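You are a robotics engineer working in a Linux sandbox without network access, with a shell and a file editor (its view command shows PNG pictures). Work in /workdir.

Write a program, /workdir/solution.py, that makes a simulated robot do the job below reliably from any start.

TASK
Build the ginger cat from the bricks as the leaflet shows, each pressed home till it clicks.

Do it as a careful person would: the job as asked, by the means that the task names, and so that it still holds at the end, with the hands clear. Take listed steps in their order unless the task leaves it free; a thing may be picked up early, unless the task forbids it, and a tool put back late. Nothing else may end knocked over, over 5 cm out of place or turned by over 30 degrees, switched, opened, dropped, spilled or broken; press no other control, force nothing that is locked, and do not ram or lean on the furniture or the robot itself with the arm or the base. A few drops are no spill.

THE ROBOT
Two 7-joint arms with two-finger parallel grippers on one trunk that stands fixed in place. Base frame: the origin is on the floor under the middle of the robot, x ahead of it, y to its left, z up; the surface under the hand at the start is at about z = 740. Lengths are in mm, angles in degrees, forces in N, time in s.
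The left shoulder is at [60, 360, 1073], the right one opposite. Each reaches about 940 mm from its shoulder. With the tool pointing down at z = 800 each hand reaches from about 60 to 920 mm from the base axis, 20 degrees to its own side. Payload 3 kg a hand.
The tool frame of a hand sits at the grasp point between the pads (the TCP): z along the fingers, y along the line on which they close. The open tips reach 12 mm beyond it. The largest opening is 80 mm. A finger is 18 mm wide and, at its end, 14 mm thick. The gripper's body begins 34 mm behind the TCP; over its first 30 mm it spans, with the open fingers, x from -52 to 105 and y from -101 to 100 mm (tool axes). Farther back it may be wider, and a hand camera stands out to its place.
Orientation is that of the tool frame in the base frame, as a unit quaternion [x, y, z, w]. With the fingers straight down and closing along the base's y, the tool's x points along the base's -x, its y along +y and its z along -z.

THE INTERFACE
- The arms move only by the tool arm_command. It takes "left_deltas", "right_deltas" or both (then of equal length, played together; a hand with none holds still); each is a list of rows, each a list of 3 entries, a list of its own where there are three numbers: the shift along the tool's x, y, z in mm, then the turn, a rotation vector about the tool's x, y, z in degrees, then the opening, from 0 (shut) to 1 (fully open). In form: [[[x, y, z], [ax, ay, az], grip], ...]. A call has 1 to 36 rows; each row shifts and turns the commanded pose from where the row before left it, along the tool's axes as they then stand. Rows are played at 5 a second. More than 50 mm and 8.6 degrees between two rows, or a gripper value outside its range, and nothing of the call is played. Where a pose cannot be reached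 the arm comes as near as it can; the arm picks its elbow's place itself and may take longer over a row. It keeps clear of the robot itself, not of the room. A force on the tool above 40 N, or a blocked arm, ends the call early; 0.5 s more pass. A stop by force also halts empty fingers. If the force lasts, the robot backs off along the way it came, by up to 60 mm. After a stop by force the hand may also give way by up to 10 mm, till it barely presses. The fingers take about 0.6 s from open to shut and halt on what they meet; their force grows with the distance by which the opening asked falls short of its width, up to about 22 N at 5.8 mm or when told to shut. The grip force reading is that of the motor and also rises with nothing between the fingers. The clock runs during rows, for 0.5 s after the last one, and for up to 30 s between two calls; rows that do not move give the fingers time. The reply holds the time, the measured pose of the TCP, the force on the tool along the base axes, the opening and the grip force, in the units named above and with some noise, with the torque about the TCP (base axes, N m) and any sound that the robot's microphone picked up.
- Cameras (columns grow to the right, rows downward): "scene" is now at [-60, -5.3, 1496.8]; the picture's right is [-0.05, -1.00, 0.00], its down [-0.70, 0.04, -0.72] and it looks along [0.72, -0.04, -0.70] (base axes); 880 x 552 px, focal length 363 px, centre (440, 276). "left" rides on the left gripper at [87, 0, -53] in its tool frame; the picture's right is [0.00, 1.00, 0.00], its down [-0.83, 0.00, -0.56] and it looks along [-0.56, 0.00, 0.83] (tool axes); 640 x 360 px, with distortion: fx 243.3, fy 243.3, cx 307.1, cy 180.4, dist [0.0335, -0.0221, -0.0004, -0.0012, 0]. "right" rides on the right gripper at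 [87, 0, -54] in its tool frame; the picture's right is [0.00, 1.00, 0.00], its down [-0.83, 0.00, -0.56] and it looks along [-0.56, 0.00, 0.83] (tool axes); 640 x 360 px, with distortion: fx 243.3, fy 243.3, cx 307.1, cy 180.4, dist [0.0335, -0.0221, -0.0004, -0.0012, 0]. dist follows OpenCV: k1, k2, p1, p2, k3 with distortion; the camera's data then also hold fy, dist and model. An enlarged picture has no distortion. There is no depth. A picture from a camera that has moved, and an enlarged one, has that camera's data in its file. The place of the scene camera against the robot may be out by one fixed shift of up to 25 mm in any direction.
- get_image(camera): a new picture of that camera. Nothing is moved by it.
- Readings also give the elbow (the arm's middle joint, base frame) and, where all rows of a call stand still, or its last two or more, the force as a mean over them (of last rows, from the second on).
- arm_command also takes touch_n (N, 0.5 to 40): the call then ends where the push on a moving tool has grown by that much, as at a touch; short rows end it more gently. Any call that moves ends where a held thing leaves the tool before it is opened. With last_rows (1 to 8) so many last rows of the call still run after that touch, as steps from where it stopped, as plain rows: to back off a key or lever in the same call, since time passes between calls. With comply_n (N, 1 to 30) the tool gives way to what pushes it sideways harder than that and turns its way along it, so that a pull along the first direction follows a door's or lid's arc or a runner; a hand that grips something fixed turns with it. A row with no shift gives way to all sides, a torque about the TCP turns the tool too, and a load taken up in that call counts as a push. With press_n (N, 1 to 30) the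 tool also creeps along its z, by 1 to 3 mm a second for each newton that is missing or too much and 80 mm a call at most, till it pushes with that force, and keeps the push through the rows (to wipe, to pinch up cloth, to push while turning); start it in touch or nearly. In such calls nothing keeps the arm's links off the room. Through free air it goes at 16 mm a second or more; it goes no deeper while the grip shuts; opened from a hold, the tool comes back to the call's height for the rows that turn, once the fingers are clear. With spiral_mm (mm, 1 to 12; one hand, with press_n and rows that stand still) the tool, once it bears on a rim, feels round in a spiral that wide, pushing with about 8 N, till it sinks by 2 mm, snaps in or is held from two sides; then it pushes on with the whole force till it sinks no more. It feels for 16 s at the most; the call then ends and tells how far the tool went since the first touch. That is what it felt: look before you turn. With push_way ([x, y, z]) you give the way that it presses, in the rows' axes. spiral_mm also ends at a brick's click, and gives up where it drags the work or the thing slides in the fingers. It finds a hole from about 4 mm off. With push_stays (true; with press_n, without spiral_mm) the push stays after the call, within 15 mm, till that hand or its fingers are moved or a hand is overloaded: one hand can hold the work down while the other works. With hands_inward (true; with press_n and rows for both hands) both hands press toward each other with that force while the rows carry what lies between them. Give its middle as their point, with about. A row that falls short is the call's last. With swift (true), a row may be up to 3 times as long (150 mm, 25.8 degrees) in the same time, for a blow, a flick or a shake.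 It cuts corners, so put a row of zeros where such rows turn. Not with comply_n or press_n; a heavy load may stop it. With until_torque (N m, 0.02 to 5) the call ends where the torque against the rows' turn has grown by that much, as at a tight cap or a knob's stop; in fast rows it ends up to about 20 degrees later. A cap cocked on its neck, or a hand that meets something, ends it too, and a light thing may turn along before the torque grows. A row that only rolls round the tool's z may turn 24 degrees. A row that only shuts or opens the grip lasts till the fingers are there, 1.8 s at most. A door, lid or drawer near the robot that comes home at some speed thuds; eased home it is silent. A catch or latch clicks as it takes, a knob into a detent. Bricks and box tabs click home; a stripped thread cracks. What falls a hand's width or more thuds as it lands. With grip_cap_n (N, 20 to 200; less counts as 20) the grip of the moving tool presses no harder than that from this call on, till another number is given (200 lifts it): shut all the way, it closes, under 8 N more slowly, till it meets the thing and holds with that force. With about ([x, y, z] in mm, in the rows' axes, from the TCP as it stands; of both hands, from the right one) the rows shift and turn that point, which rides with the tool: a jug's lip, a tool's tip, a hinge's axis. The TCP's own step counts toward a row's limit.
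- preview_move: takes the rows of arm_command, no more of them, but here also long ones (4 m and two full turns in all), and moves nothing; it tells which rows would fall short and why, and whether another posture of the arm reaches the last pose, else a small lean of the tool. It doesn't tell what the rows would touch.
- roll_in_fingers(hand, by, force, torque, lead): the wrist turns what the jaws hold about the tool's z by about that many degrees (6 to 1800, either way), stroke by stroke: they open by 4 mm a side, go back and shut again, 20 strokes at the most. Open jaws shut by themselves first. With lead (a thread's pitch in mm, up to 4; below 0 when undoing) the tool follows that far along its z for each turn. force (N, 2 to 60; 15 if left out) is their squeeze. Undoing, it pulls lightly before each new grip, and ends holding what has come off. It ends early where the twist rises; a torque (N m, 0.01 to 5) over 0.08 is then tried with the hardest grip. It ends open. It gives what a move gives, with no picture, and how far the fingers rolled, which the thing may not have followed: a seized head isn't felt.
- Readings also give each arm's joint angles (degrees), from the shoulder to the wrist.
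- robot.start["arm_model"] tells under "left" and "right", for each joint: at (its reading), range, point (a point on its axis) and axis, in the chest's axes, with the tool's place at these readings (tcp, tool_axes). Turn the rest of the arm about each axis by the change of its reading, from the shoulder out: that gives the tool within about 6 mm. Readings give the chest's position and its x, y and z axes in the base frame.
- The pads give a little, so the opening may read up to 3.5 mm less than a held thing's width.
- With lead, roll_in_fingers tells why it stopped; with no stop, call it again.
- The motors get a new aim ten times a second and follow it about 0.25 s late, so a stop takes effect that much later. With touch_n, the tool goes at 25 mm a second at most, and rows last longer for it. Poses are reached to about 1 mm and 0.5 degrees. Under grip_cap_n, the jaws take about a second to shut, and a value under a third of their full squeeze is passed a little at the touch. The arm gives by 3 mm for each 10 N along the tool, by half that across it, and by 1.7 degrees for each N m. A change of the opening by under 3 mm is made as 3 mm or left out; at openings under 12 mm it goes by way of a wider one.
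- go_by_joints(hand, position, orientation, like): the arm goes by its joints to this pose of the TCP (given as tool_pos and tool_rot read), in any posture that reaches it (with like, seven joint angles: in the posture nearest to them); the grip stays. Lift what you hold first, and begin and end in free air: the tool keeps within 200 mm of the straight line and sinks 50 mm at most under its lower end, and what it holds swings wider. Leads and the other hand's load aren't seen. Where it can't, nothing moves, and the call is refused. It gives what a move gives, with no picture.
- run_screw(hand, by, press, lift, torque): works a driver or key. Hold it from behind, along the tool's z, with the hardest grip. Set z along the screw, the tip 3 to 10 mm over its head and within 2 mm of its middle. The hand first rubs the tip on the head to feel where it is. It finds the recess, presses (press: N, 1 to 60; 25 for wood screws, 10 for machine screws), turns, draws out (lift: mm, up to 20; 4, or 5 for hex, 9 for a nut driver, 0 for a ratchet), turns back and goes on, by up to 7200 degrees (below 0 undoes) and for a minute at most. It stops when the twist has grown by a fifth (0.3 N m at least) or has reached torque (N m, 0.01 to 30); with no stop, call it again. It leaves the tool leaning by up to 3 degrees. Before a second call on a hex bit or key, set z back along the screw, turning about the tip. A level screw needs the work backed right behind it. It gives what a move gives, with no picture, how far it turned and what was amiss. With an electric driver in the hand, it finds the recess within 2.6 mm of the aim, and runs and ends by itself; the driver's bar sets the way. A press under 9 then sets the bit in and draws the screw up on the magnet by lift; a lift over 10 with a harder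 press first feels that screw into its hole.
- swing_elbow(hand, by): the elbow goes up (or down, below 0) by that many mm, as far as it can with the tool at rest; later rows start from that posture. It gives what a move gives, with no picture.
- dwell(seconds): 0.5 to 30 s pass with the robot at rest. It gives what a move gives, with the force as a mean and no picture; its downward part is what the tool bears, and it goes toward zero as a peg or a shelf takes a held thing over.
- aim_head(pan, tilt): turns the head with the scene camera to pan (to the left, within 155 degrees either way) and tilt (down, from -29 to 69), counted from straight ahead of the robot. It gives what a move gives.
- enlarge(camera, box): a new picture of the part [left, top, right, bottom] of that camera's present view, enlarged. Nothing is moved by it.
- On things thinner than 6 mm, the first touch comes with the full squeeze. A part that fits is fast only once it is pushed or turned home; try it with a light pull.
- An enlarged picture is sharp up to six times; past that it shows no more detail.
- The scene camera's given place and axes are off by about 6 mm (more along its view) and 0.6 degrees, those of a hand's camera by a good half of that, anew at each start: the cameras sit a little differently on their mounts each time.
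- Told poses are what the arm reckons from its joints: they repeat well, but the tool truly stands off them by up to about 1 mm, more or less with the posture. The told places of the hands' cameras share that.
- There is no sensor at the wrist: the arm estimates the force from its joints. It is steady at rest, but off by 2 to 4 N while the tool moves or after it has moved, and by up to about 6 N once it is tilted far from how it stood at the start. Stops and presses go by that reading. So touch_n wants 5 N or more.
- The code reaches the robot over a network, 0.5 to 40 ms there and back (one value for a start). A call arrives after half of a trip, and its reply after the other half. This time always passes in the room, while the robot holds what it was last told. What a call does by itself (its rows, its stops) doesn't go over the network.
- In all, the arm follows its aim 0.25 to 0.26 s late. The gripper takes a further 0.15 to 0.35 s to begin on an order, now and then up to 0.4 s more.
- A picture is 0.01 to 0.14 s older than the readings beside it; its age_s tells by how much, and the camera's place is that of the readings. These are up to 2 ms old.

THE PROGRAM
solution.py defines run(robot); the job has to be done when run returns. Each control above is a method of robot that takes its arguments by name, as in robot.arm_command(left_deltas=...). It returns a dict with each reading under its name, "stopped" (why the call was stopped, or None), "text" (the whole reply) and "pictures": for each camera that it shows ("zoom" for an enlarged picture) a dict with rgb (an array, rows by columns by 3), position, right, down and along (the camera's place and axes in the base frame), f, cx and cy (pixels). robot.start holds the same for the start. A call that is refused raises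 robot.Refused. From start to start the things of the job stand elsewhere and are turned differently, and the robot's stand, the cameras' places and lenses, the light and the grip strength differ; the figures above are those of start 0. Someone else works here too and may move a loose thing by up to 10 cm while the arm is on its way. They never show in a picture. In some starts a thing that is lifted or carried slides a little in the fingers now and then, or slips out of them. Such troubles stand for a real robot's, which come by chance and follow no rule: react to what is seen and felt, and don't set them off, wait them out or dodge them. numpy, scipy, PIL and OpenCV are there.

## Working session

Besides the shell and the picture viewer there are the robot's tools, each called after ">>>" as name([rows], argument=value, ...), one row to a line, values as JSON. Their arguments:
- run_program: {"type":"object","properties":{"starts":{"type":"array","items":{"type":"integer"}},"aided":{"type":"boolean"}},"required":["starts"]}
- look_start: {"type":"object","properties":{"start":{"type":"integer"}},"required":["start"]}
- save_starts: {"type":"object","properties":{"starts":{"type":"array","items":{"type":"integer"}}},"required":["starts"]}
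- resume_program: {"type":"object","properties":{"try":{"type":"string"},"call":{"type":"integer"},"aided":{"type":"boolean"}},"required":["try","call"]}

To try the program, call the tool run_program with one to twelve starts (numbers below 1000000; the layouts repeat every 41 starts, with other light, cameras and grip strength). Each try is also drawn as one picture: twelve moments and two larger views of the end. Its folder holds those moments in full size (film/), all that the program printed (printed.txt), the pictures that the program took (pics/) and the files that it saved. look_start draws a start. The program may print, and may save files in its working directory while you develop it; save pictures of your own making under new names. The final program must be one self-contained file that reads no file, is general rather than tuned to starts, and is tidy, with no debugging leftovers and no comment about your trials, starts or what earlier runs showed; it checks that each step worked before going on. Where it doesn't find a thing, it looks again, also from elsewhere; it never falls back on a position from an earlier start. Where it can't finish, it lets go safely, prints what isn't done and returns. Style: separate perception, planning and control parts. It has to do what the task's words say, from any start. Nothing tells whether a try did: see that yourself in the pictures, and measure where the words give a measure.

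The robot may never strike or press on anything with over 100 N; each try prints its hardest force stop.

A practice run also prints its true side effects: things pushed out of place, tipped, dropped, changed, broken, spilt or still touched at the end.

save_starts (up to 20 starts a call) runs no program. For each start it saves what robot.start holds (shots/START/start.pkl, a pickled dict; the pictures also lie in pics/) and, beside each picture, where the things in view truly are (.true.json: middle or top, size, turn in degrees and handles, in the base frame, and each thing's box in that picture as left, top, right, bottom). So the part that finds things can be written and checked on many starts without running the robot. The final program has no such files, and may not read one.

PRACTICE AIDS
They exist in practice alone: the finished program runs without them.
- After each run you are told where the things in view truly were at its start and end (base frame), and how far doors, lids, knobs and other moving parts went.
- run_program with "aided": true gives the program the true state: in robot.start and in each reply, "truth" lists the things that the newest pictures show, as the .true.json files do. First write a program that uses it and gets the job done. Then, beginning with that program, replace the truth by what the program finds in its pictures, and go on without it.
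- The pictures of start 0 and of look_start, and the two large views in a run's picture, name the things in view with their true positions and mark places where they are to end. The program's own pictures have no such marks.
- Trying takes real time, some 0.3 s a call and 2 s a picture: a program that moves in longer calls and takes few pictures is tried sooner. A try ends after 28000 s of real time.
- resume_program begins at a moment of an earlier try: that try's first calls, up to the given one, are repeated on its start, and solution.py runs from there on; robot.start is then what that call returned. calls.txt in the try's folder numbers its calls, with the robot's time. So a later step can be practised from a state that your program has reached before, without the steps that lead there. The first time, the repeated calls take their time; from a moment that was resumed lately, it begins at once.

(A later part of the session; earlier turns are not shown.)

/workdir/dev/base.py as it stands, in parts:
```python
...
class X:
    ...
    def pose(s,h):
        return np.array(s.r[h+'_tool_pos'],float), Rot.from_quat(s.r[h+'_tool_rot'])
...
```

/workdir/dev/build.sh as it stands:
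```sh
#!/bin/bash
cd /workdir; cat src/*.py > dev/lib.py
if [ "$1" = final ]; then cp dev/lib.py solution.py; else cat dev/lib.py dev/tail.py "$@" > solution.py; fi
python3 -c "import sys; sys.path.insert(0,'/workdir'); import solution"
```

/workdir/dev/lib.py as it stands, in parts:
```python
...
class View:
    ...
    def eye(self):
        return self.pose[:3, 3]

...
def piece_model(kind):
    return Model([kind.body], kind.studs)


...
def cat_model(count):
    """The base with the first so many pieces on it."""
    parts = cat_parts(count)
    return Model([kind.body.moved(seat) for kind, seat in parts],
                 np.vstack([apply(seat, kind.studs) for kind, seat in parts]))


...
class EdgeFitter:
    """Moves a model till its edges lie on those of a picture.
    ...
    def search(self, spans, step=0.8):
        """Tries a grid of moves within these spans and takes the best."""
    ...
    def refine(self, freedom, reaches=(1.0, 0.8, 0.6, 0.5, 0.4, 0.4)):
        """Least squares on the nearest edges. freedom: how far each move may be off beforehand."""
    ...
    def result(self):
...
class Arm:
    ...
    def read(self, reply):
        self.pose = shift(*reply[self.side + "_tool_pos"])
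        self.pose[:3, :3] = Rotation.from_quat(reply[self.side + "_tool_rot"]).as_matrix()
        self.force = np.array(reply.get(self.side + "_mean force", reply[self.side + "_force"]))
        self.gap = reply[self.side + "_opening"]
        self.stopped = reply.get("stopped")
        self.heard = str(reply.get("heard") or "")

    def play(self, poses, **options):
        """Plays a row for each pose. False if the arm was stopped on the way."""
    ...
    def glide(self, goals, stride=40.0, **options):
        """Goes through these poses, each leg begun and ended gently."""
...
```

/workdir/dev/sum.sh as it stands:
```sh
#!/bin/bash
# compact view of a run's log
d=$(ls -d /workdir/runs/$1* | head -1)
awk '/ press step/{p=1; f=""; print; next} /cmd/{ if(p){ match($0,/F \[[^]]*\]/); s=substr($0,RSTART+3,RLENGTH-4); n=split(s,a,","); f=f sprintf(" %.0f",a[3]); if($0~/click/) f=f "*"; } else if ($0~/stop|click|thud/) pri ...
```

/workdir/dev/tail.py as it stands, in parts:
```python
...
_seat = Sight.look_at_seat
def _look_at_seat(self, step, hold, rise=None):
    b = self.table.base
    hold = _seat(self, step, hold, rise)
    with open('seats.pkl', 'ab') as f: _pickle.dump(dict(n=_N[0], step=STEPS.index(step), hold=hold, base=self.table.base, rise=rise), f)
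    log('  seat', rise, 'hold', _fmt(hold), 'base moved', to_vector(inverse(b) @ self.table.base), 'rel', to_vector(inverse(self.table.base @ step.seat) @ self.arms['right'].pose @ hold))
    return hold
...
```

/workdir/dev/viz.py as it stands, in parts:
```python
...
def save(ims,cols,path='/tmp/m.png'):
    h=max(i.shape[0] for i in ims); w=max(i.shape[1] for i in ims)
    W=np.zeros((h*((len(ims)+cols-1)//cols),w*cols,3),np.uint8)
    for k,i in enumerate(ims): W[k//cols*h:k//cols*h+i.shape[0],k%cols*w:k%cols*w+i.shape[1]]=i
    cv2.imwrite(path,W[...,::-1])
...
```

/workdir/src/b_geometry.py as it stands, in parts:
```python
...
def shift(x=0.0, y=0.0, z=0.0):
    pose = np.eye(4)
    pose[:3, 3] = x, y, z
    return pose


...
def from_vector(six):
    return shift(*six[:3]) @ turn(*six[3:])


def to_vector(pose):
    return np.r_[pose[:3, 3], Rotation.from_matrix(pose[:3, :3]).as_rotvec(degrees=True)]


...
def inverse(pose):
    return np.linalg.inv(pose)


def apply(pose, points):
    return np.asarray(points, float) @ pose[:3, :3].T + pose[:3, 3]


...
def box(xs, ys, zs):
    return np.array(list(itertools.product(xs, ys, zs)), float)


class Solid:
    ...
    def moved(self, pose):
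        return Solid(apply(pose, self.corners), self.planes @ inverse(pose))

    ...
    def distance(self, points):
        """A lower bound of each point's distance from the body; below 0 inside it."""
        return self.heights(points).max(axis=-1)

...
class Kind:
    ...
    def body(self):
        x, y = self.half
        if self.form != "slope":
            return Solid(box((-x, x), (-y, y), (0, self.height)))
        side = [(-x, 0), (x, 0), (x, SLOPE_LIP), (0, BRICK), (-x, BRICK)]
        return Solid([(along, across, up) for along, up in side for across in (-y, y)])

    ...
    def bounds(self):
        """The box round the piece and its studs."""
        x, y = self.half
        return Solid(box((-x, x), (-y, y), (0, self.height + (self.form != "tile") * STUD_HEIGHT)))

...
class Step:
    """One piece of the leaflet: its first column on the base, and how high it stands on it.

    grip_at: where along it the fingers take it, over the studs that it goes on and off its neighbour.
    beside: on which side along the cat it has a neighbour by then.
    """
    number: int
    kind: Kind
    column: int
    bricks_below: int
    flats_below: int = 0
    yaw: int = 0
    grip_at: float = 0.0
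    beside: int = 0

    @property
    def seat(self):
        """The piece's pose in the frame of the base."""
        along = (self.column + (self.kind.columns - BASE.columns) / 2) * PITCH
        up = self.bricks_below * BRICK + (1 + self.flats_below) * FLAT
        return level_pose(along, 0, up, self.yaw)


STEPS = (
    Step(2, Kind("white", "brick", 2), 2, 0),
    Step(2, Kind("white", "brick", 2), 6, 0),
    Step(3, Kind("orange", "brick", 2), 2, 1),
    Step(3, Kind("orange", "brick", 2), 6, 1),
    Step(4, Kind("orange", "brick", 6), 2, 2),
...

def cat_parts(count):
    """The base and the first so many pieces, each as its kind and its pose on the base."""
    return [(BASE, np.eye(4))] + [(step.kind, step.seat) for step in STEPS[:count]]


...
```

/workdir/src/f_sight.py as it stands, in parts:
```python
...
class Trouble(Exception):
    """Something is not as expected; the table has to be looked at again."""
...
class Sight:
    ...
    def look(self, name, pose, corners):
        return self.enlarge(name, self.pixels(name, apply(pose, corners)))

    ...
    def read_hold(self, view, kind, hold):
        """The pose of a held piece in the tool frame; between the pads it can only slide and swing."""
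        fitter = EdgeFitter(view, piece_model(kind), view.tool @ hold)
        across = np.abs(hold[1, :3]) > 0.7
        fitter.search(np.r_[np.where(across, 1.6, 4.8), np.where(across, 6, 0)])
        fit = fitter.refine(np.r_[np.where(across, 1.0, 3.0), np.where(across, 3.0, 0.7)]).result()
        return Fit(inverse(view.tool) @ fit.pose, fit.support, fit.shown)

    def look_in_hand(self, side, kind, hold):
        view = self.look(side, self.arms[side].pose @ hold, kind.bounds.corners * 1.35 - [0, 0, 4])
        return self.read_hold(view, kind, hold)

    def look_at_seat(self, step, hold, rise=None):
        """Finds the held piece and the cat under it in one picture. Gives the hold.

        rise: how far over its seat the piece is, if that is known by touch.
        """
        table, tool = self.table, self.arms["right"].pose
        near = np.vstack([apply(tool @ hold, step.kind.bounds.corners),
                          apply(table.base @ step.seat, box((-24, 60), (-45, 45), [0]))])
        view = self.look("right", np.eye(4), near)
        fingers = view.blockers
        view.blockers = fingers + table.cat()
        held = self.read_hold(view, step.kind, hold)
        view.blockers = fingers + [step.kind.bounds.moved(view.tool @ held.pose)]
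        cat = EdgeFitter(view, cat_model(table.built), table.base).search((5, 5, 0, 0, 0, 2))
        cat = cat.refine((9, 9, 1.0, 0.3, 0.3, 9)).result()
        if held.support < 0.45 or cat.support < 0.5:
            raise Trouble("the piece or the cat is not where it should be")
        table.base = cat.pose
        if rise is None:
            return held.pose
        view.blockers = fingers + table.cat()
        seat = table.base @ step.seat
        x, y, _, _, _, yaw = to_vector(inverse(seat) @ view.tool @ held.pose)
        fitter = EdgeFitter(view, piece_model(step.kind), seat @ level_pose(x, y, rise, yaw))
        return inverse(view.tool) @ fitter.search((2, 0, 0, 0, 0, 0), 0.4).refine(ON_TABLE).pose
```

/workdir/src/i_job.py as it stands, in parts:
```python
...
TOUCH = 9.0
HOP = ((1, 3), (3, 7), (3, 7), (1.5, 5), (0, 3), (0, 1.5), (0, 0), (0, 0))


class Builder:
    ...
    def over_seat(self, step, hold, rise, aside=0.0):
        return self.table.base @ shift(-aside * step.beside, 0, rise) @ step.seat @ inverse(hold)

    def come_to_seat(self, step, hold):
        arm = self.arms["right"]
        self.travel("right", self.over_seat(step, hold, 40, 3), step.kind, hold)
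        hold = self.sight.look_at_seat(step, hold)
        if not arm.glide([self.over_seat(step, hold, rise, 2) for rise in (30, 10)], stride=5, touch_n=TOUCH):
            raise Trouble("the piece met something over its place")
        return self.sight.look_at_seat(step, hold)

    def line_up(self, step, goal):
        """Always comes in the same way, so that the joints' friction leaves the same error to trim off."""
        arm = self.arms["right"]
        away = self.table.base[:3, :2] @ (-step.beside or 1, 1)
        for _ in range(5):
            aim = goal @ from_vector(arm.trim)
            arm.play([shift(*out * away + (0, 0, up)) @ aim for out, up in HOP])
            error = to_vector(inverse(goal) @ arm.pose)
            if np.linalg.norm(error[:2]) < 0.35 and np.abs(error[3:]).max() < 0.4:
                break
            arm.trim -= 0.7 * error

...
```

View /tmp/m.png

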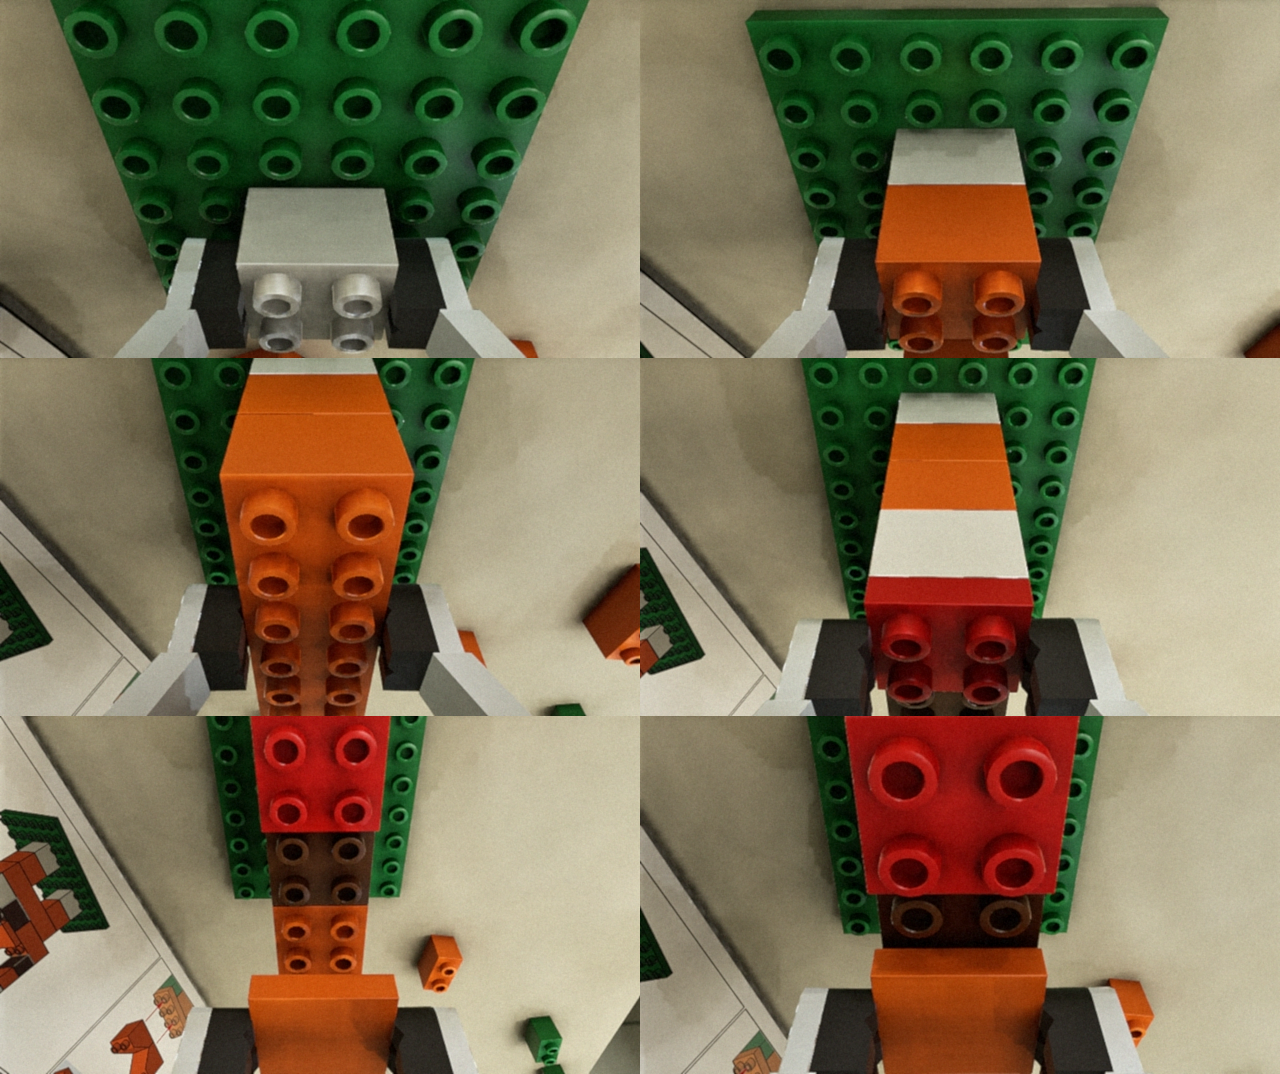

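```bash
cd /workdir && sed -n '/^\[44\]/,/^\[78\]/p' runs/015_start0/log.txt | sed -E 's/ +/ /g' | cut -c1-150;  sed -n '/^\[205\]/,/^\[230\]/p' runs/015_start0/log.txt | sed -E 's/ +/ /g' | cut -c1-150
```

```text
[44] read_hold -> <fit [-0.54 0.09 18.59 -0.42 0.05 0.17] sup 0.81 shown 0.90>
[44] seat None hold [-0.54 0.09 18.59 -0.42 0.05 0.17] base moved [ 0.11 0.05 0.33 -0.13 0.05 0.03] rel [ 0.08 0.83 9.67 -0.11 0.49 0.04]
[45] cmd r 8 t94 [769.4 -79.3 771. 86.92 0.16 -0. ] F [1.5, -0.5, 1.7] o 31.1 22.0 
[46] cmd r 8 t96 [768.1 -79.4 771.5 86.92 0.16 -0. ] F [0.4, 0.2, 1.7] o 31.1 21.8 
[47] cmd r 8 t98 [768.5 -79.6 771.1 86.92 0.16 -0. ] F [-0.2, -0.3, 1.4] o 31.1 21.8 
[47] press step0 white 2x2 brick [-0.54 0.09 18.59 -0.42 0.05 0.17]
[48] cmd r 6 t100 [769.1 -79.4 769.5 86.76 0.24 -0.25] F [-0.74, -0.48, 5.83] o 31.1 22.1 
[49] cmd r 4 t101 [769.2 -79.3 769.5 86.76 0.24 -0.25] F [-1.18, -0.83, 7.92] o 31.1 22.3 
[50] cmd r 3 t102 [769.3 -79.3 769.5 86.92 0.24 -0.25] F [-3.03, -1.55, 11.5] o 31.1 21.5 
[51] cmd r 3 t104 [769.5 -79.1 769.5 86.92 0.24 -0.25] F [-3.43, -1.73, 13.14] o 31.1 21.6 
[52] cmd r 3 t105 [769.9 -79. 769.1 86.92 0.24 -0.25] F [-4.23, -2.05, 16.54] o 31.1 21.6 
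[53] cmd r 3 t106 [770. -79. 769.1 86.92 0.24 -0.25] F [-3.23, -2.4, 17.86] o 31.1 22.0 
[54] cmd r 3 t107 [770.1 -78.9 769.1 86.92 0.24 -0.25] F [-5.02, -3.2, 21.44] o 31.1 21.7 
[55] cmd r 3 t108 [770.2 -78.8 769.1 86.92 0.24 -0.25] F [-5.74, -3.53, 23.18] o 31.1 21.9 
[56] cmd r 7 t110 [769.3 -79. 769.2 86.76 0.16 -0.17] F [0.2, -0.4, 4.4] o 31.1 21.9 
[57] read_hold -> <fit [-0.55 0.16 18.57 -0.57 0.28 0.38] sup 0.75 shown 0.90>
[57] seat 4.2 hold [-0.2 0.05 18.46 -0.29 -0.07 0.23] base moved [-0.64 0.21 0.14 0.04 -0.01 -0.06] rel [ 0.95 1.13 4.2 -0. 0. -0.07]
[58] cmd r 4 t111 [768.4 -79.2 770.7 86.92 0.16 -0. ] F [0.8, 0.3, 0.2] o 31.1 21.9 
[59] cmd r 8 t114 [768.8 -78.7 770.7 86.92 0.07 -0.57] F [0.5, -0.9, 1.5] o 31.1 22.0 
[59] press step0 white 2x2 brick [-0.2 0.05 18.46 -0.29 -0.07 0.23]
[60] cmd r 6 t115 [769. -78.5 769.4 86.92 0.15 -0.49] F [0.22, -0.6, 5.11] o 31.1 21.8 
[61] cmd r 4 t116 [769.3 -78.4 769.4 86.76 0.23 -0.57] F [0.88, -0.98, 7.96] o 31.1 22.2 
[62] cmd r 3 t118 [769.4 -78.4 769.3 86.76 0.31 -0.5 ] F [-1.12, -1.9, 11.58] o 31.1 22.0 
[63] cmd r 3 t119 [769.5 -78.4 769.3 86.76 0.31 -0.5 ] F [-1.86, -2.24, 13.3] o 31.1 22.1 
[64] cmd r 3 t120 [770. -78.4 769.3 86.76 0.39 -0.58] F [-2.81, -2.61, 16.54] o 31.1 22.2 
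[65] cmd r 3 t121 [770.5 -78.1 769.3 86.76 0.39 -0.58] F [-3.05, -2.75, 18.01] o 31.1 22.5 
[66] cmd r 3 t122 [770.6 -78. 769.3 86.76 0.47 -0.66] F [-3.27, -3.66, 20.9] o 31.1 22.1 
[67] cmd r 3 t123 [770.6 -78. 769.2 86.76 0.47 -0.66] F [-3.63, -2.33, 22.4] o 31.1 22.1 
[68] cmd r 7 t125 [768.3 -77.7 768.3 86.92 0.15 -0.49] F [0.7, 1.2, 2.9] o 31.1 22.6 
[69] read_hold -> <fit [-0.33 0.22 18.39 -0.55 0.13 0.64] sup 0.75 shown 0.81>
[69] seat 4.2 hold [ 1.99 0.02 17.3 -0.88 0.08 0.56] base moved [-0.14 -0.05 -0.12 -0.07 0.03 0.24] rel [ 1.97 0.19 4.2 -0. -0. 0.4 ]
[70] cmd r 3 t126 [768.3 -78.1 771.2 86.92 0.15 -0.49] F [1.0, 0.9, 0.1] o 31.1 22.4 
[71] cmd r 8 t128 [768.5 -76.4 769.4 86.44 0.06 -0.57] F [0.5, -0.5, 1.0] o 31.1 22.1 
[71] press step0 white 2x2 brick [ 1.99 0.02 17.3 -0.88 0.08 0.56]
[72] cmd r 6 t130 [769.6 -76. 768.3 86.27 0.14 -0.65] F [-0.19, -1.03, 5.9] o 31.1 21.9 
[73] cmd r 4 t132 [769.6 -76. 768.1 86.27 0.14 -0.65] F [-1.14, -1.58, 8.94] o 31.1 21.8 
[74] cmd r 3 t133 [769.6 -75.9 767.9 86.27 0.14 -0.65] F [-2.06, -1.91, 10.79] o 31.1 21.9 
[75] cmd r 3 t134 [769.7 -75.7 766.3 86.27 0.14 -0.65] F [-1.58, -1.34, 9.65] o 31.1 21.7 
[76] cmd r 3 t135 [769.6 -75.9 765. 86.27 0.14 -0.65] F [-1.79, -1.2, 9.8] o 31.1 22.2 click
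[77] cmd r 4 t136 [769.5 -75.8 765. 86.27 0.14 -0.65] F [0.9, 0.0, 3.6] o 31.1 21.8 
[78] read_hold -> <fit [-0.47 0.29 18.47 -0.71 -0. 0.83] sup 0.70 shown 0.80>
[205] read_hold -> <fit [-0.48 0.01 18.9 -0.39 -0.2 -0.06] sup 0.79 shown 0.90>
[205] seat None hold [-0.48 0.01 18.9 -0.39 -0.2 -0.06] base moved [-0.05 0.22 -0.23 -0.06 0.16 0.02] rel [ 0.12 0.98 10.57 -0.09 -0.42 0.28]
[206] cmd r 8 t336 [ 767.5 -142.7 828.8 87. -0.24 0.25] F [0.5, -1.4, 1.8] o 31.1 21.7 
[207] cmd r 8 t339 [ 768.2 -143.1 828.2 86.51 0.33 0.15] F [1.3, 0.4, 0.5] o 31.1 22.5 
[208] cmd r 8 t341 [ 767.6 -142.5 828.2 86.51 0.31 -0.33] F [-0.2, -0.1, 1.0] o 31.1 22.4 
[209] cmd r 8 t343 [ 768. -142.8 828.9 87. 0.33 0.15] F [0.0, 0.3, 1.9] o 31.1 21.4 
[209] press step5 white 2x2 brick [-0.48 0.01 18.9 -0.39 -0.2 -0.06]
[210] cmd r 6 t345 [ 768.4 -143.1 827.5 87. 0.33 0.15] F [-1.33, -0.05, 5.72] o 31.1 21.8 
[211] cmd r 4 t346 [ 768.6 -143. 827.5 87. 0.33 0.15] F [-0.49, -0.3, 8.61] o 31.1 21.5 
[212] cmd r 3 t347 [ 768.7 -143. 827.3 87. 0.16 -0. ] F [-1.9, -0.75, 11.93] o 31.1 22.1 
[213] cmd r 3 t348 [ 768.7 -143. 827.3 87. 0.17 0.16] F [-2.75, -0.93, 13.85] o 31.1 21.5 
[214] cmd r 3 t349 [ 768.8 -143. 827.2 87. 0.17 0.16] F [-4.11, -1.29, 17.1] o 31.1 21.8 
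[215] cmd r 3 t350 [ 769.1 -142.8 827.1 87. 0.17 0.16] F [-4.62, -1.44, 18.72] o 31.1 22.0 
[216] cmd r 3 t352 [ 769.4 -142.7 827. 87. 0.25 0.07] F [-5.8, -1.97, 21.95] o 31.1 22.4 
[217] cmd r 3 t353 [ 769.7 -142.6 827. 87. 0.32 -0.01] F [-6.68, -2.3, 23.73] o 31.1 21.4 
[218] cmd r 7 t354 [ 768.2 -142.7 827. 87. 0.25 0.07] F [0.2, 0.0, 4.5] o 31.1 21.3 
[219] read_hold -> <fit [-0.47 0.02 18.65 -0.09 0.08 0.2 ] sup 0.81 shown 0.90>
[219] seat 4.2 hold [-0.39 -0.08 18.65 0.17 -0.2 -0.02] base moved [ 0.08 -0.19 0.26 -0.09 0.1 0.04] rel [ 0.08 0.89 4.2 -0. 0. -0.29]
[220] cmd r 4 t356 [ 767.9 -142.6 828.7 87. 0.33 0.15] F [0.0, 0.3, 0.9] o 31.1 22.1 
[221] cmd r 8 t358 [ 768.1 -143.3 828.9 87.57 0.33 0.16] F [0.4, -0.9, 1.5] o 31.1 21.8 
[222] cmd r 8 t360 [ 767.4 -143.1 828.6 87.57 0.33 0.16] F [0.4, -1.1, 1.7] o 31.1 22.2 
[222] press step5 white 2x2 brick [-0.39 -0.08 18.65 0.17 -0.2 -0.02]
[223] cmd r 6 t362 [ 767.5 -143. 826.2 87.41 0.33 0.15] F [-0.44, -0.46, 4.89] o 31.1 22.2 
[224] cmd r 4 t363 [ 767.8 -143. 826. 87.41 0.24 0.08] F [-0.95, -0.65, 6.6] o 31.1 22.8 
[225] cmd r 3 t364 [ 768.4 -143. 825.7 87.41 0.32 -0.01] F [-0.12, -0.41, 9.43] o 31.1 21.9 
[226] cmd r 3 t366 [ 768.2 -143. 824.7 87.41 0.32 -0.01] F [-0.73, -0.4, 9.07] o 31.1 21.8 
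[227] cmd r 3 t367 [ 768.3 -142.9 823.3 87.41 0.32 -0.01] F [-0.85, -0.79, 9.4] o 31.1 21.8 
[228] cmd r 3 t368 [ 768.3 -142.8 822.9 87.41 0.32 -0.17] F [-2.86, -1.65, 12.87] o 31.1 21.7 click
[229] cmd r 4 t369 [ 767.8 -143. 822.9 87.57 0.24 -0.09] F [0.6, -1.3, 4.3] o 31.1 22.1 
[230] read_hold -> <fit [-0.45 0.03 18.7 -0.09 -0.11 0.21] sup 0.80 shown 0.90>
```

```bash
cd /workdir && python3 - <<'E'
s=open('src/f_sight.py').read()
a=s.index('    def look_at_seat')
s=s[:a]+'''    def look_at_seat(self, step, hold):
        """Finds the held piece and the cat under it in one picture. Gives the hold."""
        table, tool = self.table, self.arms["right"].pose
        near = np.vstack([apply(tool @ hold, step.kind.bounds.corners),
                          apply(table.base @ step.seat, box((-24, 60), (-45, 45), [0]))])
        view = self.look("right", np.eye(4), near)
        fingers = view.blockers
        view.blockers = fingers + table.cat()
        held = self.read_hold(view, step.kind, hold)
        view.blockers = fingers + [step.kind.bounds.moved(view.tool @ held.pose)]
        cat = EdgeFitter(view, cat_model(table.built), table.base).search((5, 5, 0, 0, 0, 2))
        cat = cat.refine((9, 9, 1.0, 0.3, 0.3, 9)).result()
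        if held.support < 0.45 or cat.support < 0.5:
            raise Trouble("the piece or the cat is not where it should be")
        table.base = cat.pose
        return held.pose
'''
s=s.replace('''        fitter = EdgeFitter(view, piece_model(kind), view.tool @ hold)
        across = np.abs(hold[1, :3]) > 0.7
        fitter.search(np.r_[np.where(across, 1.6, 4.8), np.where(across, 6, 0)])
        fit = fitter.refine(np.r_[np.where(across, 1.0, 3.0), np.where(across, 3.0, 0.7)]).result()
''','''        across = np.abs(hold[1, :3]) > 0.7
        fits = []
        for swing in (0, 9):
            fitter = EdgeFitter(view, piece_model(kind), view.tool @ hold)
            fitter.search(np.r_[np.where(across, 1.6, 6.4), np.where(across, swing, 0)])
            fitter.refine(np.r_[np.where(across, 1.0, 3.0), np.where(across, 0.5 + swing / 3, 0.5)])
            fits.append(fitter.result())
        fit = fits[int(fits[1].support > fits[0].support + 0.06)]
''')
open('src/f_sight.py','w').write(s)
s=open('src/b_geometry.py').read()
s=s.replace('''    beside: on which side along the cat it has a neighbour by then.
    """''','''    beside: on which side along the cat it has a neighbour by then.
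    """''')
s=s.replace('''def cat_parts(count):''','''def studs_under(step):
    """How many studs a piece goes on."""
    studs = np.vstack([apply(seat, kind.studs) for kind, seat in cat_parts(STEPS.index(step))])
    return int((step.kind.body.moved(step.seat).distance(studs + [0, 0, 1]) < 0).sum())


def cat_parts(count):''')
open('src/b_geometry.py','w').write(s)
s=open('src/i_job.py').read()
a=s.index('    def line_up'); b=s.index('    def add')
s=s[:a]+'''    def rub_in(self, step, hold, radius):
        """Lays the piece lightly on the studs and circles, so that it drops over their ends."""
        arm = self.arms["right"]
        goal = self.over_seat(step, hold, 6.5, 1)
        arm.glide([goal @ from_vector(arm.trim)], stride=3)
        arm.trim -= 0.7 * to_vector(inverse(goal) @ arm.pose)
        centre = self.over_seat(step, hold, 1.6) @ from_vector(arm.trim)
        radii = np.r_[np.linspace(0, radius, 18), np.linspace(radius, 0, 9), 0]
        angles = np.arange(len(radii)) * np.pi / 4
        circles = [shift(r * np.cos(angle), r * np.sin(angle)) @ centre for r, angle in zip(radii, angles)]
        arm.play([shift(z=up) @ centre for up in (3, 1.5, 0.5)] + circles)

    def press(self, step, hold, limit):
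        """Presses while the piece sinks, or up to the limit while it does not. True at its click."""
        arm = self.arms["right"]
        start, height = arm.aim, arm.pose[2, 3]
        clicked = False
        while arm.force[2] < (HARDEST if arm.pose[2, 3] < height - 1.0 else limit) and not clicked:
            depth = max((limit - arm.force[2]) / STIFFNESS, 0) + 2
            arm.play([shift(z=-down) @ arm.aim for down in (*np.linspace(0, depth, int(depth) + 1)[1:], depth, depth)])
            clicked = "click" in arm.heard
        arm.glide([shift(z=arm.pose[2, 3] - height + 1) @ start], stride=3)
        return clicked

    def seat(self, step, hold):
        for attempt in range(5):
            self.rub_in(step, hold, min(1.8 + 0.5 * attempt, 3))
            clicked = self.press(step, hold, 2.4 * studs_under(step) + 5 + min(2 * attempt, 4))
            if not clicked:
                self.arms["right"].glide([self.over_seat(step, hold, 10, 1)], stride=3)
            hold = self.sight.look_at_seat(step, hold)
            if clicked:
                return True
        return False

'''+s[b:]
s=s.replace('HOP = ((1, 3), (3, 7), (3, 7), (1.5, 5), (0, 3), (0, 1.5), (0, 0), (0, 0))\n','STIFFNESS = 1.75\nHARDEST = 31.0\n')
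open('src/i_job.py','w').write(s)
s=open('dev/tail.py').read()
s=s.replace('step, hold, rise=None):','step, hold):').replace('_seat(self, step, hold, rise)','_seat(self, step, hold)').replace(", rise=rise","").replace("'  seat', rise, 'hold'","'  seat hold'")
open('dev/tail.py','w').write(s)
E
sed -i 's/f=f sprintf(" %.0f",a\[3\]);/match($0,\/\\[ *[0-9.]+ +[-0-9.]+ +[0-9.]+\/); split(substr($0,RSTART+1,RLENGTH-1),b," "); f=f sprintf(" %.0f@%s",a[3],b[3]);/' dev/sum.sh
dev/build.sh
```

```text
(no output)
```

>>> run_program(starts=[41])

```text
start 41: the program ran to its end; ended at 736 s after 383 calls; force stops 0; side effects: none; picture: runs/016_start41/film.png
truly, at the start (base frame, mm): green base plate middle [766.0, -110.0, 745.0], turned -93.0 degrees; white two-by-two brick middle [625.0, -206.0, 752.0], turned 93.0 degrees; white two-by-two brick middle [712.0, -402.0, 752.0], turned -93.0 degrees; orange two-by-two brick middle [605.0, -432.0, 752.0], turned -69.0 degrees; orange two-by-two brick middle [791.0, 29.0, 752.0], turned -58.0 degrees; orange two-by-six brick middle [792.0, -345.0, 752.0], turned 94.0 degrees; orange two-by-three brick middle [614.0, -19.0, 752.0], turned -99.0 degrees; brown two-by-two brick middle [755.0, -244.0, 752.0], turned -88.0 degrees; white two-by-two brick middle [663.0, -317.0, 752.0], turned 100.0 degrees; orange two-by-two building tile middle [616.0, -367.0, 743.0], turned 84.0 degrees; red two-by-two building plate middle [609.0, -265.0, 745.0], turned -78.0 degrees; brown one-by-two brick middle [575.0, -167.0, 752.0], turned -76.0 degrees; white two-by-four brick middle [719.0, 178.0, 752.0], turned -78.0 degrees; orange one-by-two brick middle [698.0, 24.0, 752.0], turned -101.0 degrees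; orange two-by-two brick middle [795.0, 118.0, 752.0], turned 87.0 degrees; green one-by-two brick middle [606.0, 118.0, 752.0], turned -82.0 degrees
truly, at the end (base frame, mm): green base plate middle [776.0, -125.0, 745.0], turned -95.0 degrees; white two-by-two brick middle [779.0, -93.0, 758.0], turned 85.0 degrees; white two-by-two brick middle [773.0, -157.0, 816.0], turned -95.0 degrees; orange two-by-two brick middle [779.0, -93.0, 777.0], turned -5.0 degrees; orange two-by-two brick middle [773.0, -157.0, 777.0], turned -5.0 degrees; orange two-by-six brick middle [776.0, -125.0, 797.0], turned 85.0 degrees; orange two-by-three brick middle [780.0, -85.0, 816.0], turned -95.0 degrees; brown two-by-two brick middle [776.0, -125.0, 816.0], turned -95.0 degrees; white two-by-two brick middle [773.0, -157.0, 758.0], turned 85.0 degrees; orange two-by-two building tile middle [778.0, -109.0, 827.0], turned 85.0 degrees; red two-by-two building plate middle [774.0, -157.0, 829.0], turned -95.0 degrees; brown one-by-two brick middle [781.0, -69.0, 835.0], turned -5.0 degrees; white two-by-four brick middle [774.0, -157.0, 841.0], turned -95.0 degrees; orange one-by-two brick middle [781.0, -69.0, 854.0], turned -5.0 degrees; orange two-by-two brick middle [774.0, -157.0, 861.0], turned 85.0 degrees; green one-by-two brick middle [686.0, -1.0, 752.0], turned -44.0 degrees
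EXC Trouble('the right arm was stopped: stopped in row 12 (right hand): the held thing left the tool; the commanded pose is now the measured one')
```

```bash
cd /workdir; dev/sum.sh 016 170 | grep -vE "add|look_at|take"
```

```text
[29] survey 20 leaflet [ 899.02 -114.75 740. 10.35 -0. -0. ] 
[38] seat hold [-1.11 0.59 19.25 0.22 -0.14 -0.04] base moved [ 0.15 0.13 0.13 0.1 -0.08 0.01] rel [-0.79 0.15 39.42 0. -0.4 -0.18]
[40] seat hold [-1.16 0.61 19.3 0.11 -0.07 -0.02] base moved [-0.23 -0.01 -0.19 0.06 -0.06 -0.06] rel [-0.66 0.57 9.69 -0.09 -0.28 -0.03]
[42] press step0 white 2x2 brick [-1.16 0.61 19.3 0.11 -0.07 -0.02] 14.6
 forces 12@764.8* 3@764.8
[45] seat hold [-0.97 0.6 19.18 0.15 -0.02 0.01] base moved [ 0.65 1.12 0.12 -0.09 -0.04 -0.01] rel [-0.62 0.05 -0.29 0.09 -0.05 -0.08]
[56] seat hold [-0.95 0.66 19.33 0.13 0.14 0.17] base moved [-0.05 -0.16 -0.22 0.09 0.11 -0.05] rel [-0.66 1.24 39.89 -0.27 -0.45 0.14]
[58] seat hold [-0.93 0.63 19.23 0.17 0.38 0.09] base moved [-0.19 0.01 -0.17 0.03 -0.02 -0.02] rel [-0.5 0.73 10.04 0.19 0.28 0.12]
[60] press step1 white 2x2 brick [-0.93 0.63 19.23 0.17 0.38 0.09] 14.6
 forces 17@768.8 5@768.9 1@774.6
[64] seat hold [-1.01 0.68 19.18 0.15 0.43 0.38] base moved [ 0.11 0.54 0.06 -0.02 -0.03 0.02] rel [-0.63 0.37 9.64 -0.29 -0.02 0.17]
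[66] press step1 white 2x2 brick [-1.01 0.68 19.18 0.15 0.43 0.38] 16.6
 forces 17@768.7 3@768.8 -1@774.2
[70] seat hold [-0.96 0.8 18.97 0.08 0.5 0.93] base moved [ 0.34 0.23 -0.05 0.02 0.01 0.55] rel [-0.86 0.06 9.38 -0.65 -0.26 -0.31]
[72] press step1 white 2x2 brick [-0.96 0.8 18.97 0.08 0.5 0.93] 18.6
 forces 22@768.8 2@768.6 -2@774.2
[76] seat hold [-1.01 0.86 18.95 -0.02 0.54 1.13] base moved [ 1.04 -2.24 0.3 -0.03 0. -0.2 ] rel [-1.38 2.64 9.43 -0.31 -0.21 0.1 ]
[78] press step1 white 2x2 brick [-1.01 0.86 18.95 -0.02 0.54 1.13] 18.6
 forces 18@764.4* 3@764.6
[81] seat hold [-0.8 0.9 18.8 -0.08 0.61 1.23] base moved [ 0.18 1.27 -0.05 0.02 0.01 -0.16] rel [-0.47 0.05 -0.12 -0.03 -0.05 -0.09]
[92] seat hold [ 0.25 0.55 19.87 -0.4 0.07 -0.16] base moved [ 0.48 -0.14 0.31 -0.08 -0.1 0.06] rel [-1.14 0.63 39.14 -0.07 -0.37 -0.39]
[94] seat hold [ 0.29 0.54 19.81 -0.37 0.13 -0.15] base moved [ 0.06 0.07 -0.3 -0.03 0.02 0.01] rel [-0.92 0.82 9.69 -0.04 -0.32 0.07]
[96] press step2 orange 2x2 brick [ 0.29 0.54 19.81 -0.37 0.13 -0.15] 14.6
 forces 18@788.6 5@788.6 0@794.9
[100] seat hold [ 0.28 0.57 19.79 -0.33 0.14 -0.11] base moved [ 0.99 -0.28 0.08 0.01 -0. 0.06] rel [-2.28 1.09 9.89 -0.04 -0.01 -0.38]
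[102] press step2 orange 2x2 brick [ 0.28 0.57 19.79 -0.33 0.14 -0.11] 16.6
 forces 15@784.6* 1@784.6
[105] seat hold [-0.06 0.54 19.98 -0.34 -0.02 -0.18] base moved [ 0.67 0.69 -0. 0.02 0.04 -0.19] rel [-1.05 0.09 -0.42 0.22 -0.2 0.29]
[107] carry <orange 2x2 brick [791.38 29.39 740. 31.71 0. -0. ] 0.76> 3
[115] set_down left orange 2x2 brick [ 3.01 0.24 15.66 -179.86 15.03 0.31] [ 649. -112.86 740. 32.29 0. 0. ] 44
[116] cmd l 14 t237 [732.7 -29.1 822. 32.22 8.22 -12.7 ] F [-0.2, -1.1, 0.9] o 0.0 16.0 stopped in row 7 (left hand): the held thing left the tool; the commanded pose is 
[116] TROUBLE the left arm was stopped: stopped in row 7 (left hand): the held thing left the tool; the commanded pose is now the measured one
[124] survey 17 leaflet [ 898.97 -114.85 740. 10.37 -0. -0. ] 
[124] carry <orange 2x2 brick [769.72 8.57 740. 36.82 0. -0. ] 0.77> 3
[131] set_down left orange 2x2 brick [-1.65 0.26 19.91 89.66 0.21 -0.26] [ 649. -112.86 740. 37.11 0. 0. ] 44
[146] seat hold [-1.94 0.66 19.02 -0.57 0.02 0.1 ] base moved [ 0.11 -0.03 -0.07 -0.01 -0.03 0.03] rel [-1.42 -0.76 39.5 -0.1 -0.36 0.48]
[148] seat hold [-2.08 0.63 19.02 -0.46 0.16 0.09] base moved [ 0.16 -0.01 -0.07 0.03 0.04 -0.04] rel [-1.74 -0.48 9.17 -0.15 -0.25 0.37]
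[150] press step3 orange 2x2 brick [-2.08 0.63 19.02 -0.46 0.16 0.09] 14.6
 forces 10@783.9* 0@784.
[153] seat hold [-2.34 0.61 19.1 -0.44 0.24 -0.01] base moved [ 0.99 0.75 0.01 0.01 0.09 -0.03] rel [-0.92 0.12 -0.22 0.02 -0.22 -0.11]
[164] seat hold [ 0.8 0.53 25.26 -0.26 0.27 -0.53] base moved [ 0.03 0.08 0.03 -0.02 -0.17 0.06] rel [-1.32 -0.69 33.56 0.66 -0.01 0.39]
[166] seat hold [ 0.85 0.44 25.29 -0.22 0.18 -0.72] base moved [ 0.06 -0.02 -0.19 0.01 0.01 0.01] rel [-2. -0.75 9.15 0.32 -0.09 0.34]
[168] press step4 orange 2x6 brick [ 0.85 0.44 25.29 -0.22 0.18 -0.72] 24.2
 forces 20@809.6* 3@809.5
[171] seat hold [ 0.94 0.5 25.21 -0.25 0.2 -0.69] base moved [ 0.6 0.92 0.19 0.09 -0.01 -0.22] rel [-0.37 0.17 0.01 0.06 0.13 0.18]
[182] seat hold [-0.28 0.68 19.49 0.09 0.06 0.11] base moved [ 0.39 -0.03 0.01 -0.16 -0.12 0.03] rel [-1.74 -1.32 39.03 0.29 0.04 0.13]
[184] seat hold [-0.24 0.62 19.42 0.04 0.15 0.08] base moved [-0.17 0.07 -0.08 0.01 0.04 0.03] rel [-1.58 -1.13 9.51 0.33 0.09 0.15]
[186] press step5 white 2x2 brick [-0.24 0.62 19.42 0.04 0.15 0.08] 14.6
 forces 12@822.8* 2@822.9
[189] seat hold [-0.34 0.63 19.46 0. 0.27 0.1 ] base moved [ 0.72 1.06 0.06 -0.02 0.07 -0.06] rel [-0.9 0.11 -0.26 -0.02 -0.07 0.07]
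[200] seat hold [ 0.08 0.59 19.76 -0.03 0.16 -0.14] base moved [-0.1 0.26 -0.2 0.03 -0.11 0.03] rel [-4.52 -1.29 39.47 0.35 -0.14 0.33]
[202] seat hold [ 0.96 0.65 19.26 0.08 -0.01 -0.1 ] base moved [-0.41 -0.21 -0.09 -0.01 0.01 -0.01] rel [-2.23 -0.84 9.84 0.29 -0.33 0.21]
[204] press step6 brown 2x2 brick [ 0.96 0.65 19.26 0.08 -0.01 -0.1 ] 14.6
 forces 12@822.8* 2@822.8
[207] seat hold [ 0.91 0.61 19.27 0.04 -0.07 -0.13] base moved [-0.47 1.4 0.03 -0.01 -0.1 -0.31] rel [ 0.25 -0.01 0.3 -0.02 -0.21 0.07]
[218] seat hold [-8.64 0.55 19.14 -0.07 -0.1 -0.23] base moved [ 0.65 -0.63 0.62 -0.01 0.11 0. ] rel [-5.75 -1.15 38.29 0.22 -0.65 0.19]
[220] seat hold [-8.59 0.54 19.13 -0.06 0.08 -0.18] base moved [-0.2 0.24 -0.09 -0.01 0. -0.02] rel [-3.21 -1.44 9.33 0.18 0.05 0.2 ]
[222] press step7 orange 2x3 brick [-8.59 0.54 19.13 -0.06 0.08 -0.18] 14.6
 forces 13@822.4* 1@822.6
[225] seat hold [-8.65 0.58 19.1 0.09 0.11 -0.15] base moved [ 1.11 0.18 0.28 -0.2 -0.02 -0.26] rel [-1.04 0.05 -0.42 -0.07 -0.2 -0.16]
[236] seat hold [-0.17 0.58 13.76 -0.16 0.06 0.02] base moved [ 0.16 -0.09 -0.63 0.15 -0.05 -0.08] rel [-1.57 -1.04 39.92 0.05 -0.06 0.47]
[238] seat hold [-0.16 0.6 13.67 -0.24 0.2 0.06] base moved [-0.22 0.11 0.17 0.04 -0.04 0.02] rel [-1.54 -1.3 9.21 -0.02 0.18 0.53]
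[240] press step8 red 2x2 plate [-0.16 0.6 13.67 -0.24 0.2 0.06] 14.6
 forces 12@836.1* 1@836.1
[243] seat hold [-0.06 0.61 13.56 -0.22 0.36 0.16] base moved [ 1.02 1.11 -0.05 -0.02 -0.21 -0.04] rel [-0.43 0.11 -0.5 -0.09 0.11 0.05]
[254] seat hold [-0.43 0.57 14.05 -0.37 -0.43 0.01] base moved [ 0.05 0.07 0.2 -0. 0.28 0.03] rel [-2.36 -1.79 38.94 0.09 -0.56 0.28]
[256] seat hold [-0.34 0.57 14.06 -0.42 -0.64 0.09] base moved [ 0.22 -0.16 -0.22 0.01 -0.01 0.02] rel [-1.83 -1.47 9.59 0.04 -0.26 0.31]
[258] press step9 orange 2x2 tile [-0.34 0.57 14.06 -0.42 -0.64 0.09] 14.6
 forces 12@836.2* 2@836.2
[261] seat hold [ 0.14 0.66 13.7 -0.49 -0.01 0.09] base moved [ 1.14 1.66 0.18 0.06 0.05 -0.36] rel [-0.48 -0.09 -0.25 0.01 0.32 0.24]
[263] carry <white 2x4 brick [718.36 178.8 740. 102.27 -0. -0. ] 0.76> 10
[271] set_down left white 2x4 brick [-1.67 0.34 19.26 0.17 0.34 0.17] [604. 22.14 740. 102.23 0. 0. ] 44
[286] seat hold [ 0.06 0.56 18.8 -0.91 0.09 -0.19] base moved [ 0.38 -0.83 -0.3 -0.02 -0.32 -0.16] rel [-1.07 0.05 39.13 0.25 -0.14 0.5 ]
[288] seat hold [ 0.09 0.54 18.79 -0.88 0.03 -0.17] base moved [ 0.01 -0.3 -0.03 0.02 0.08 0.03] rel [-1.95 -0.67 9.63 0.19 -0.27 0.49]
[290] press step10 white 2x4 brick [ 0.09 0.54 18.79 -0.88 0.03 -0.17] 14.6
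 forces 12@847.9* 0@848.1
[293] seat hold [ 0.16 0.55 18.75 -0.86 0.05 -0.21] base moved [ 0.29 0.88 0.07 -0.09 0.03 -0.02] rel [-0.2 0.18 -0.1 -0.13 -0.21 -0.03]
[304] seat hold [-2.74 0.51 19.07 -0.34 0.25 -0.48] base moved [0.12 0.22 0.24 0. 0.23 0.19] rel [-1.54 -2.12 38.59 -0.1 -0.76 0.11]
[306] seat hold [-2.63 0.47 19.04 -0.35 -0.01 -0.54] base moved [-0.2 -0.2 -0.28 0.04 -0.01 -0.02] rel [-0.87 -1.1 9.32 -0.03 -0.47 0.08]
[308] press step11 brown 1x2 brick [-2.63 0.47 19.04 -0.35 -0.01 -0.54] 9.8
 forces 8@841.* 1@841.2
[311] seat hold [-2.62 0.48 19.04 -0.36 -0.22 -0.61] base moved [ 1.18 1.67 -0.18 -0.04 0.07 0.15] rel [-0.94 0.08 -0.18 -0.21 -0.29 -0.51]
[313] carry <orange 2x2 brick [795.35 118.63 740. 87.48 0. -0. ] 0.78> 12
[321] set_down left orange 2x2 brick [-1.21 0.28 19.47 89.97 0.21 -0.18] [679. 97.14 740. 87.48 0. 0. ] 44
[336] seat hold [-0.43 0.52 18.56 -0.35 -0.24 -0.23] base moved [ 0.2 -0.38 0.31 -0.11 -0.2 -0.28] rel [-1.44 -0.4 38.88 0.39 0. 0.57]
[338] seat hold [-0.22 0.58 18.39 -0.35 -0.01 -0.15] base moved [ 0.42 -0.13 -0.28 -0.02 -0.1 -0. ] rel [-1.33 -0.58 9.66 -0.2 0.33 0.07]
[340] press step12 orange 2x2 brick [-0.22 0.58 18.39 -0.35 -0.01 -0.15] 14.6
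 forces 18@870.6 5@870.7 -0@876.
[344] seat hold [-0.27 0.63 18.38 -0.38 -0.08 0.08] base moved [-0.11 -0.51 -0.06 0.12 0.1 -0.13] rel [-1.92 -0.12 9.56 -0.45 -0.28 0.18]
[346] press step12 orange 2x2 brick [-0.27 0.63 18.38 -0.38 -0.08 0.08] 16.6
 forces 13@866.4* 2@866.5
[349] seat hold [-0.01 0.66 18.22 -0.35 -0.07 0.13] base moved [ 0.86 1.05 -0.17 -0.03 0.02 -0.31] rel [-0.1 -0.01 0.03 0.24 0.22 -0.06]
[360] seat hold [-4.66 0.55 19.03 0.19 -0.66 -0.13] base moved [-0.13 0.03 0.82 0.02 0.18 0.11] rel [-1.17 -1.26 38.03 -0.02 -0.5 -0.16]
[362] seat hold [-4.47 0.57 18.95 0.22 -0.81 -0.2 ] base moved [-0.21 -0.13 -0.09 0.05 0.03 0.05] rel [-1.56 -1.17 8.72 -0.05 -0.21 0.17]
[364] press step13 orange 1x2 brick [-4.47 0.57 18.95 0.22 -0.81 -0.2 ] 9.8
 forces 11@864.1 4@864.2 -0@870.2
[368] seat hold [-4.44 0.54 18.96 0.3 -0.87 -0.24] base moved [-0.34 0.66 -0.13 0.02 -0.1 -0.33] rel [-1.33 -2.62 9.34 0.02 -0.17 0.39]
[370] press step13 orange 1x2 brick [-4.44 0.54 18.96 0.3 -0.87 -0.24] 11.8
 forces 10@860.2* 1@860.2
[373] seat hold [-4.31 0.55 18.87 0.34 -0.86 -0.29] base moved [ 1.89 1.33 -0.06 -0.01 0.03 0.07] rel [-1.2 0.13 -0.43 0.02 -0.18 -0.25]
[383] cmd r 17 t736 [713.3 -36.7 905.9 57.39 -0.26 -0.01] F [2.3, 0.6, 0.6] o 9.2 0.0 stopped in row 12 (right hand): the held thing left the tool; the commanded pose is 
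[383] TROUBLE the right arm was stopped: stopped in row 12 (right hand): the held thing left the tool; the commanded pose is now the measured one
[383] Traceback (most recent call last):
 File "solution.py", line 1519, in run
 else: _run(_Spy(robot))
 ~~~~^^^^^^^^^^^^^
 File "solution.py", line 1422, in run
 Builder(robot).build()
 ~~~~~~~~~~~~~~~~~~~~^^
 File "solution.py", line 1404, in build
 self.work()
 ~~~~~~~~~^^
 File "solution.py", line 1410, in work
 self.advance()
 ~~~~~~~~~~~~^^
 File "solution.py", line 1510, in _adv
 checkpoint(self, 'advance %d' % self.table.built); return _advance(self)
 ~~~~~~~~^^^^^^
 File "solution.py", line 1398, in advance
 ~~~~~~~~^^^^^^^^^^^^^^^^^^^^^^^^^^^^^^^^^^^^^^^^^^^^^^^^^^^^^^^^^^^^^^^^^^^^^^^
 File "solution.py", line 1461, in w
 r = fn(self, *a, **k)
 ~~~~~~~~~~~~~~~~~^^^^^^^^^^^^^^^^^^^^^^^^^^^^^^^
 File "solution.py", line 1337, in come_to_seat
 self.travel("right", self.over_seat(step, hold, 40, 3), step.kind, hold)
 ~~~~~~~~~~~^^^^^^^^^^^^^^^^^^^^^^^^^^^^^^^^^^^^^^^^^^^^^^^^^^^^^^^^^^^^^
 File "solution.py", line 1221, in travel
 raise Trouble("the {} arm was stopped: {}".format(side, arm.stopped))
<run_path>.Trouble: the right arm was stopped: stopped in row 12 (right hand): the held thing left the tool; the commanded pose is now the measured one
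```

```bash
cd /workdir && for d in runs/0{03,06,1}*; do echo $d $(stat -c %y $d/solution.py | cut -c12-19) $(stat -c %y $d/calls.txt | cut -c12-19) $(tail -1 $d/calls.txt) $(ls $d/pics | grep -c png); done; ls -la --time-style=full-iso runs/016_start41/ runs/016_start41/pics | cut -c24-100 | sed -n '1,16p;100,104p'; ls runs/016_start41/pics | sed 's/.*_//' | sort | uniq -c
```

```text
runs/003_start0 12:35:16 00:00:00 20 8.0 s enlarge 13
runs/003_start1 12:35:22 00:00:00 11 3.7 s preview_move 5
runs/003_start2 12:35:22 00:00:00 11 3.4 s preview_move 5
runs/003_start3 12:35:22 00:00:00 11 5.5 s preview_move 5
runs/003_start4 12:36:09 00:00:00 11 3.6 s preview_move 5
runs/003_start7 12:36:14 00:00:00 11 3.9 s preview_move 5
runs/006_start0 12:49:46 00:00:00 35 37.6 s enlarge 21
runs/006_start1 12:50:26 00:00:00 35 40.3 s enlarge 21
runs/006_start10 12:49:49 00:00:00 35 37.9 s enlarge 21
runs/006_start2 12:49:51 00:00:00 35 38.8 s enlarge 21
runs/006_start3 12:49:50 00:00:00 35 40.9 s enlarge 21
runs/006_start4 12:50:31 00:00:00 35 40.6 s enlarge 21
runs/006_start5 12:50:33 00:00:00 35 37.9 s enlarge 21
runs/006_start7 12:50:34 00:00:00 35 42.2 s enlarge 21
runs/010_start0 13:30:11 00:00:00 187 223.6 s arm_command 39
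runs/011_start0 13:42:33 00:00:00 67 125.3 s enlarge 23
runs/012_start0 13:48:10 00:00:00 88 218.5 s arm_command 1
runs/013_start0 13:57:09 00:00:00 88 218.6 s arm_command 1
runs/014_start0 14:04:36 00:00:00 88 218.6 s arm_command 1
runs/015_start0 14:13:10 00:00:00 418 629.6 s arm_command 85
runs/016_start41 14:40:43 00:00:00 383 736.5 s arm_command 116


nt    4096 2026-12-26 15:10:46.035681514 +0000 .
nt    4096 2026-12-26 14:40:43.875605502 +0000 ..
nt    8580 1970-01-01 00:00:00.000000000 +0000 calls.txt
nt    4096 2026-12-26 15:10:46.003681512 +0000 film
nt 1626955 1970-01-01 00:00:00.000000000 +0000 film.png
nt   56618 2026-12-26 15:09:48.323679079 +0000 log.txt
nt   12288 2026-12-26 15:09:39.091283517 +0000 pics
nt     147 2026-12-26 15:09:48.323679079 +0000 printed.txt
nt   22624 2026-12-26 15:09:07.459677356 +0000 seats.pkl
nt   67687 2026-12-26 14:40:43.881803929 +0000 solution.py
nt  107977 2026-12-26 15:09:14.207677641 +0000 states.pkl
nt  298458 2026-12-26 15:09:39.127678692 +0000 views.pkl


t    194 1970-01-01 00:00:00.000000000 +0000 144_zoom.json
t 327017 1970-01-01 00:00:00.000000000 +0000 144_zoom.png
t    197 1970-01-01 00:00:00.000000000 +0000 147_zoom.json
t 689197 1970-01-01 00:00:00.000000000 +0000 147_zoom.png
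t    198 1970-01-01 00:00:00.000000000 +0000 148_zoom.json
      1 left.json
      1 left.png
      1 right.json
      1 right.png
      1 scene.json
      1 scene.png
    113 zoom.json
    113 zoom.png
```

```bash
cd /workdir && ls runs/016_start41/film; python3 - <<'E'
from PIL import Image
im=Image.open('runs/016_start41/film.png'); print(im.size); im.crop((0,600,1280,1000)).resize((1920,600)).save('/tmp/m.png')
E
```

```text
00_0s.png
01_25s.png
02_67s.png
03_94s.png
04_120s.png
05_173s.png
06_222s.png
07_310s.png
08_388s.png
09_487s.png
10_669s.png
11_736s.png
(1280, 1000)
```

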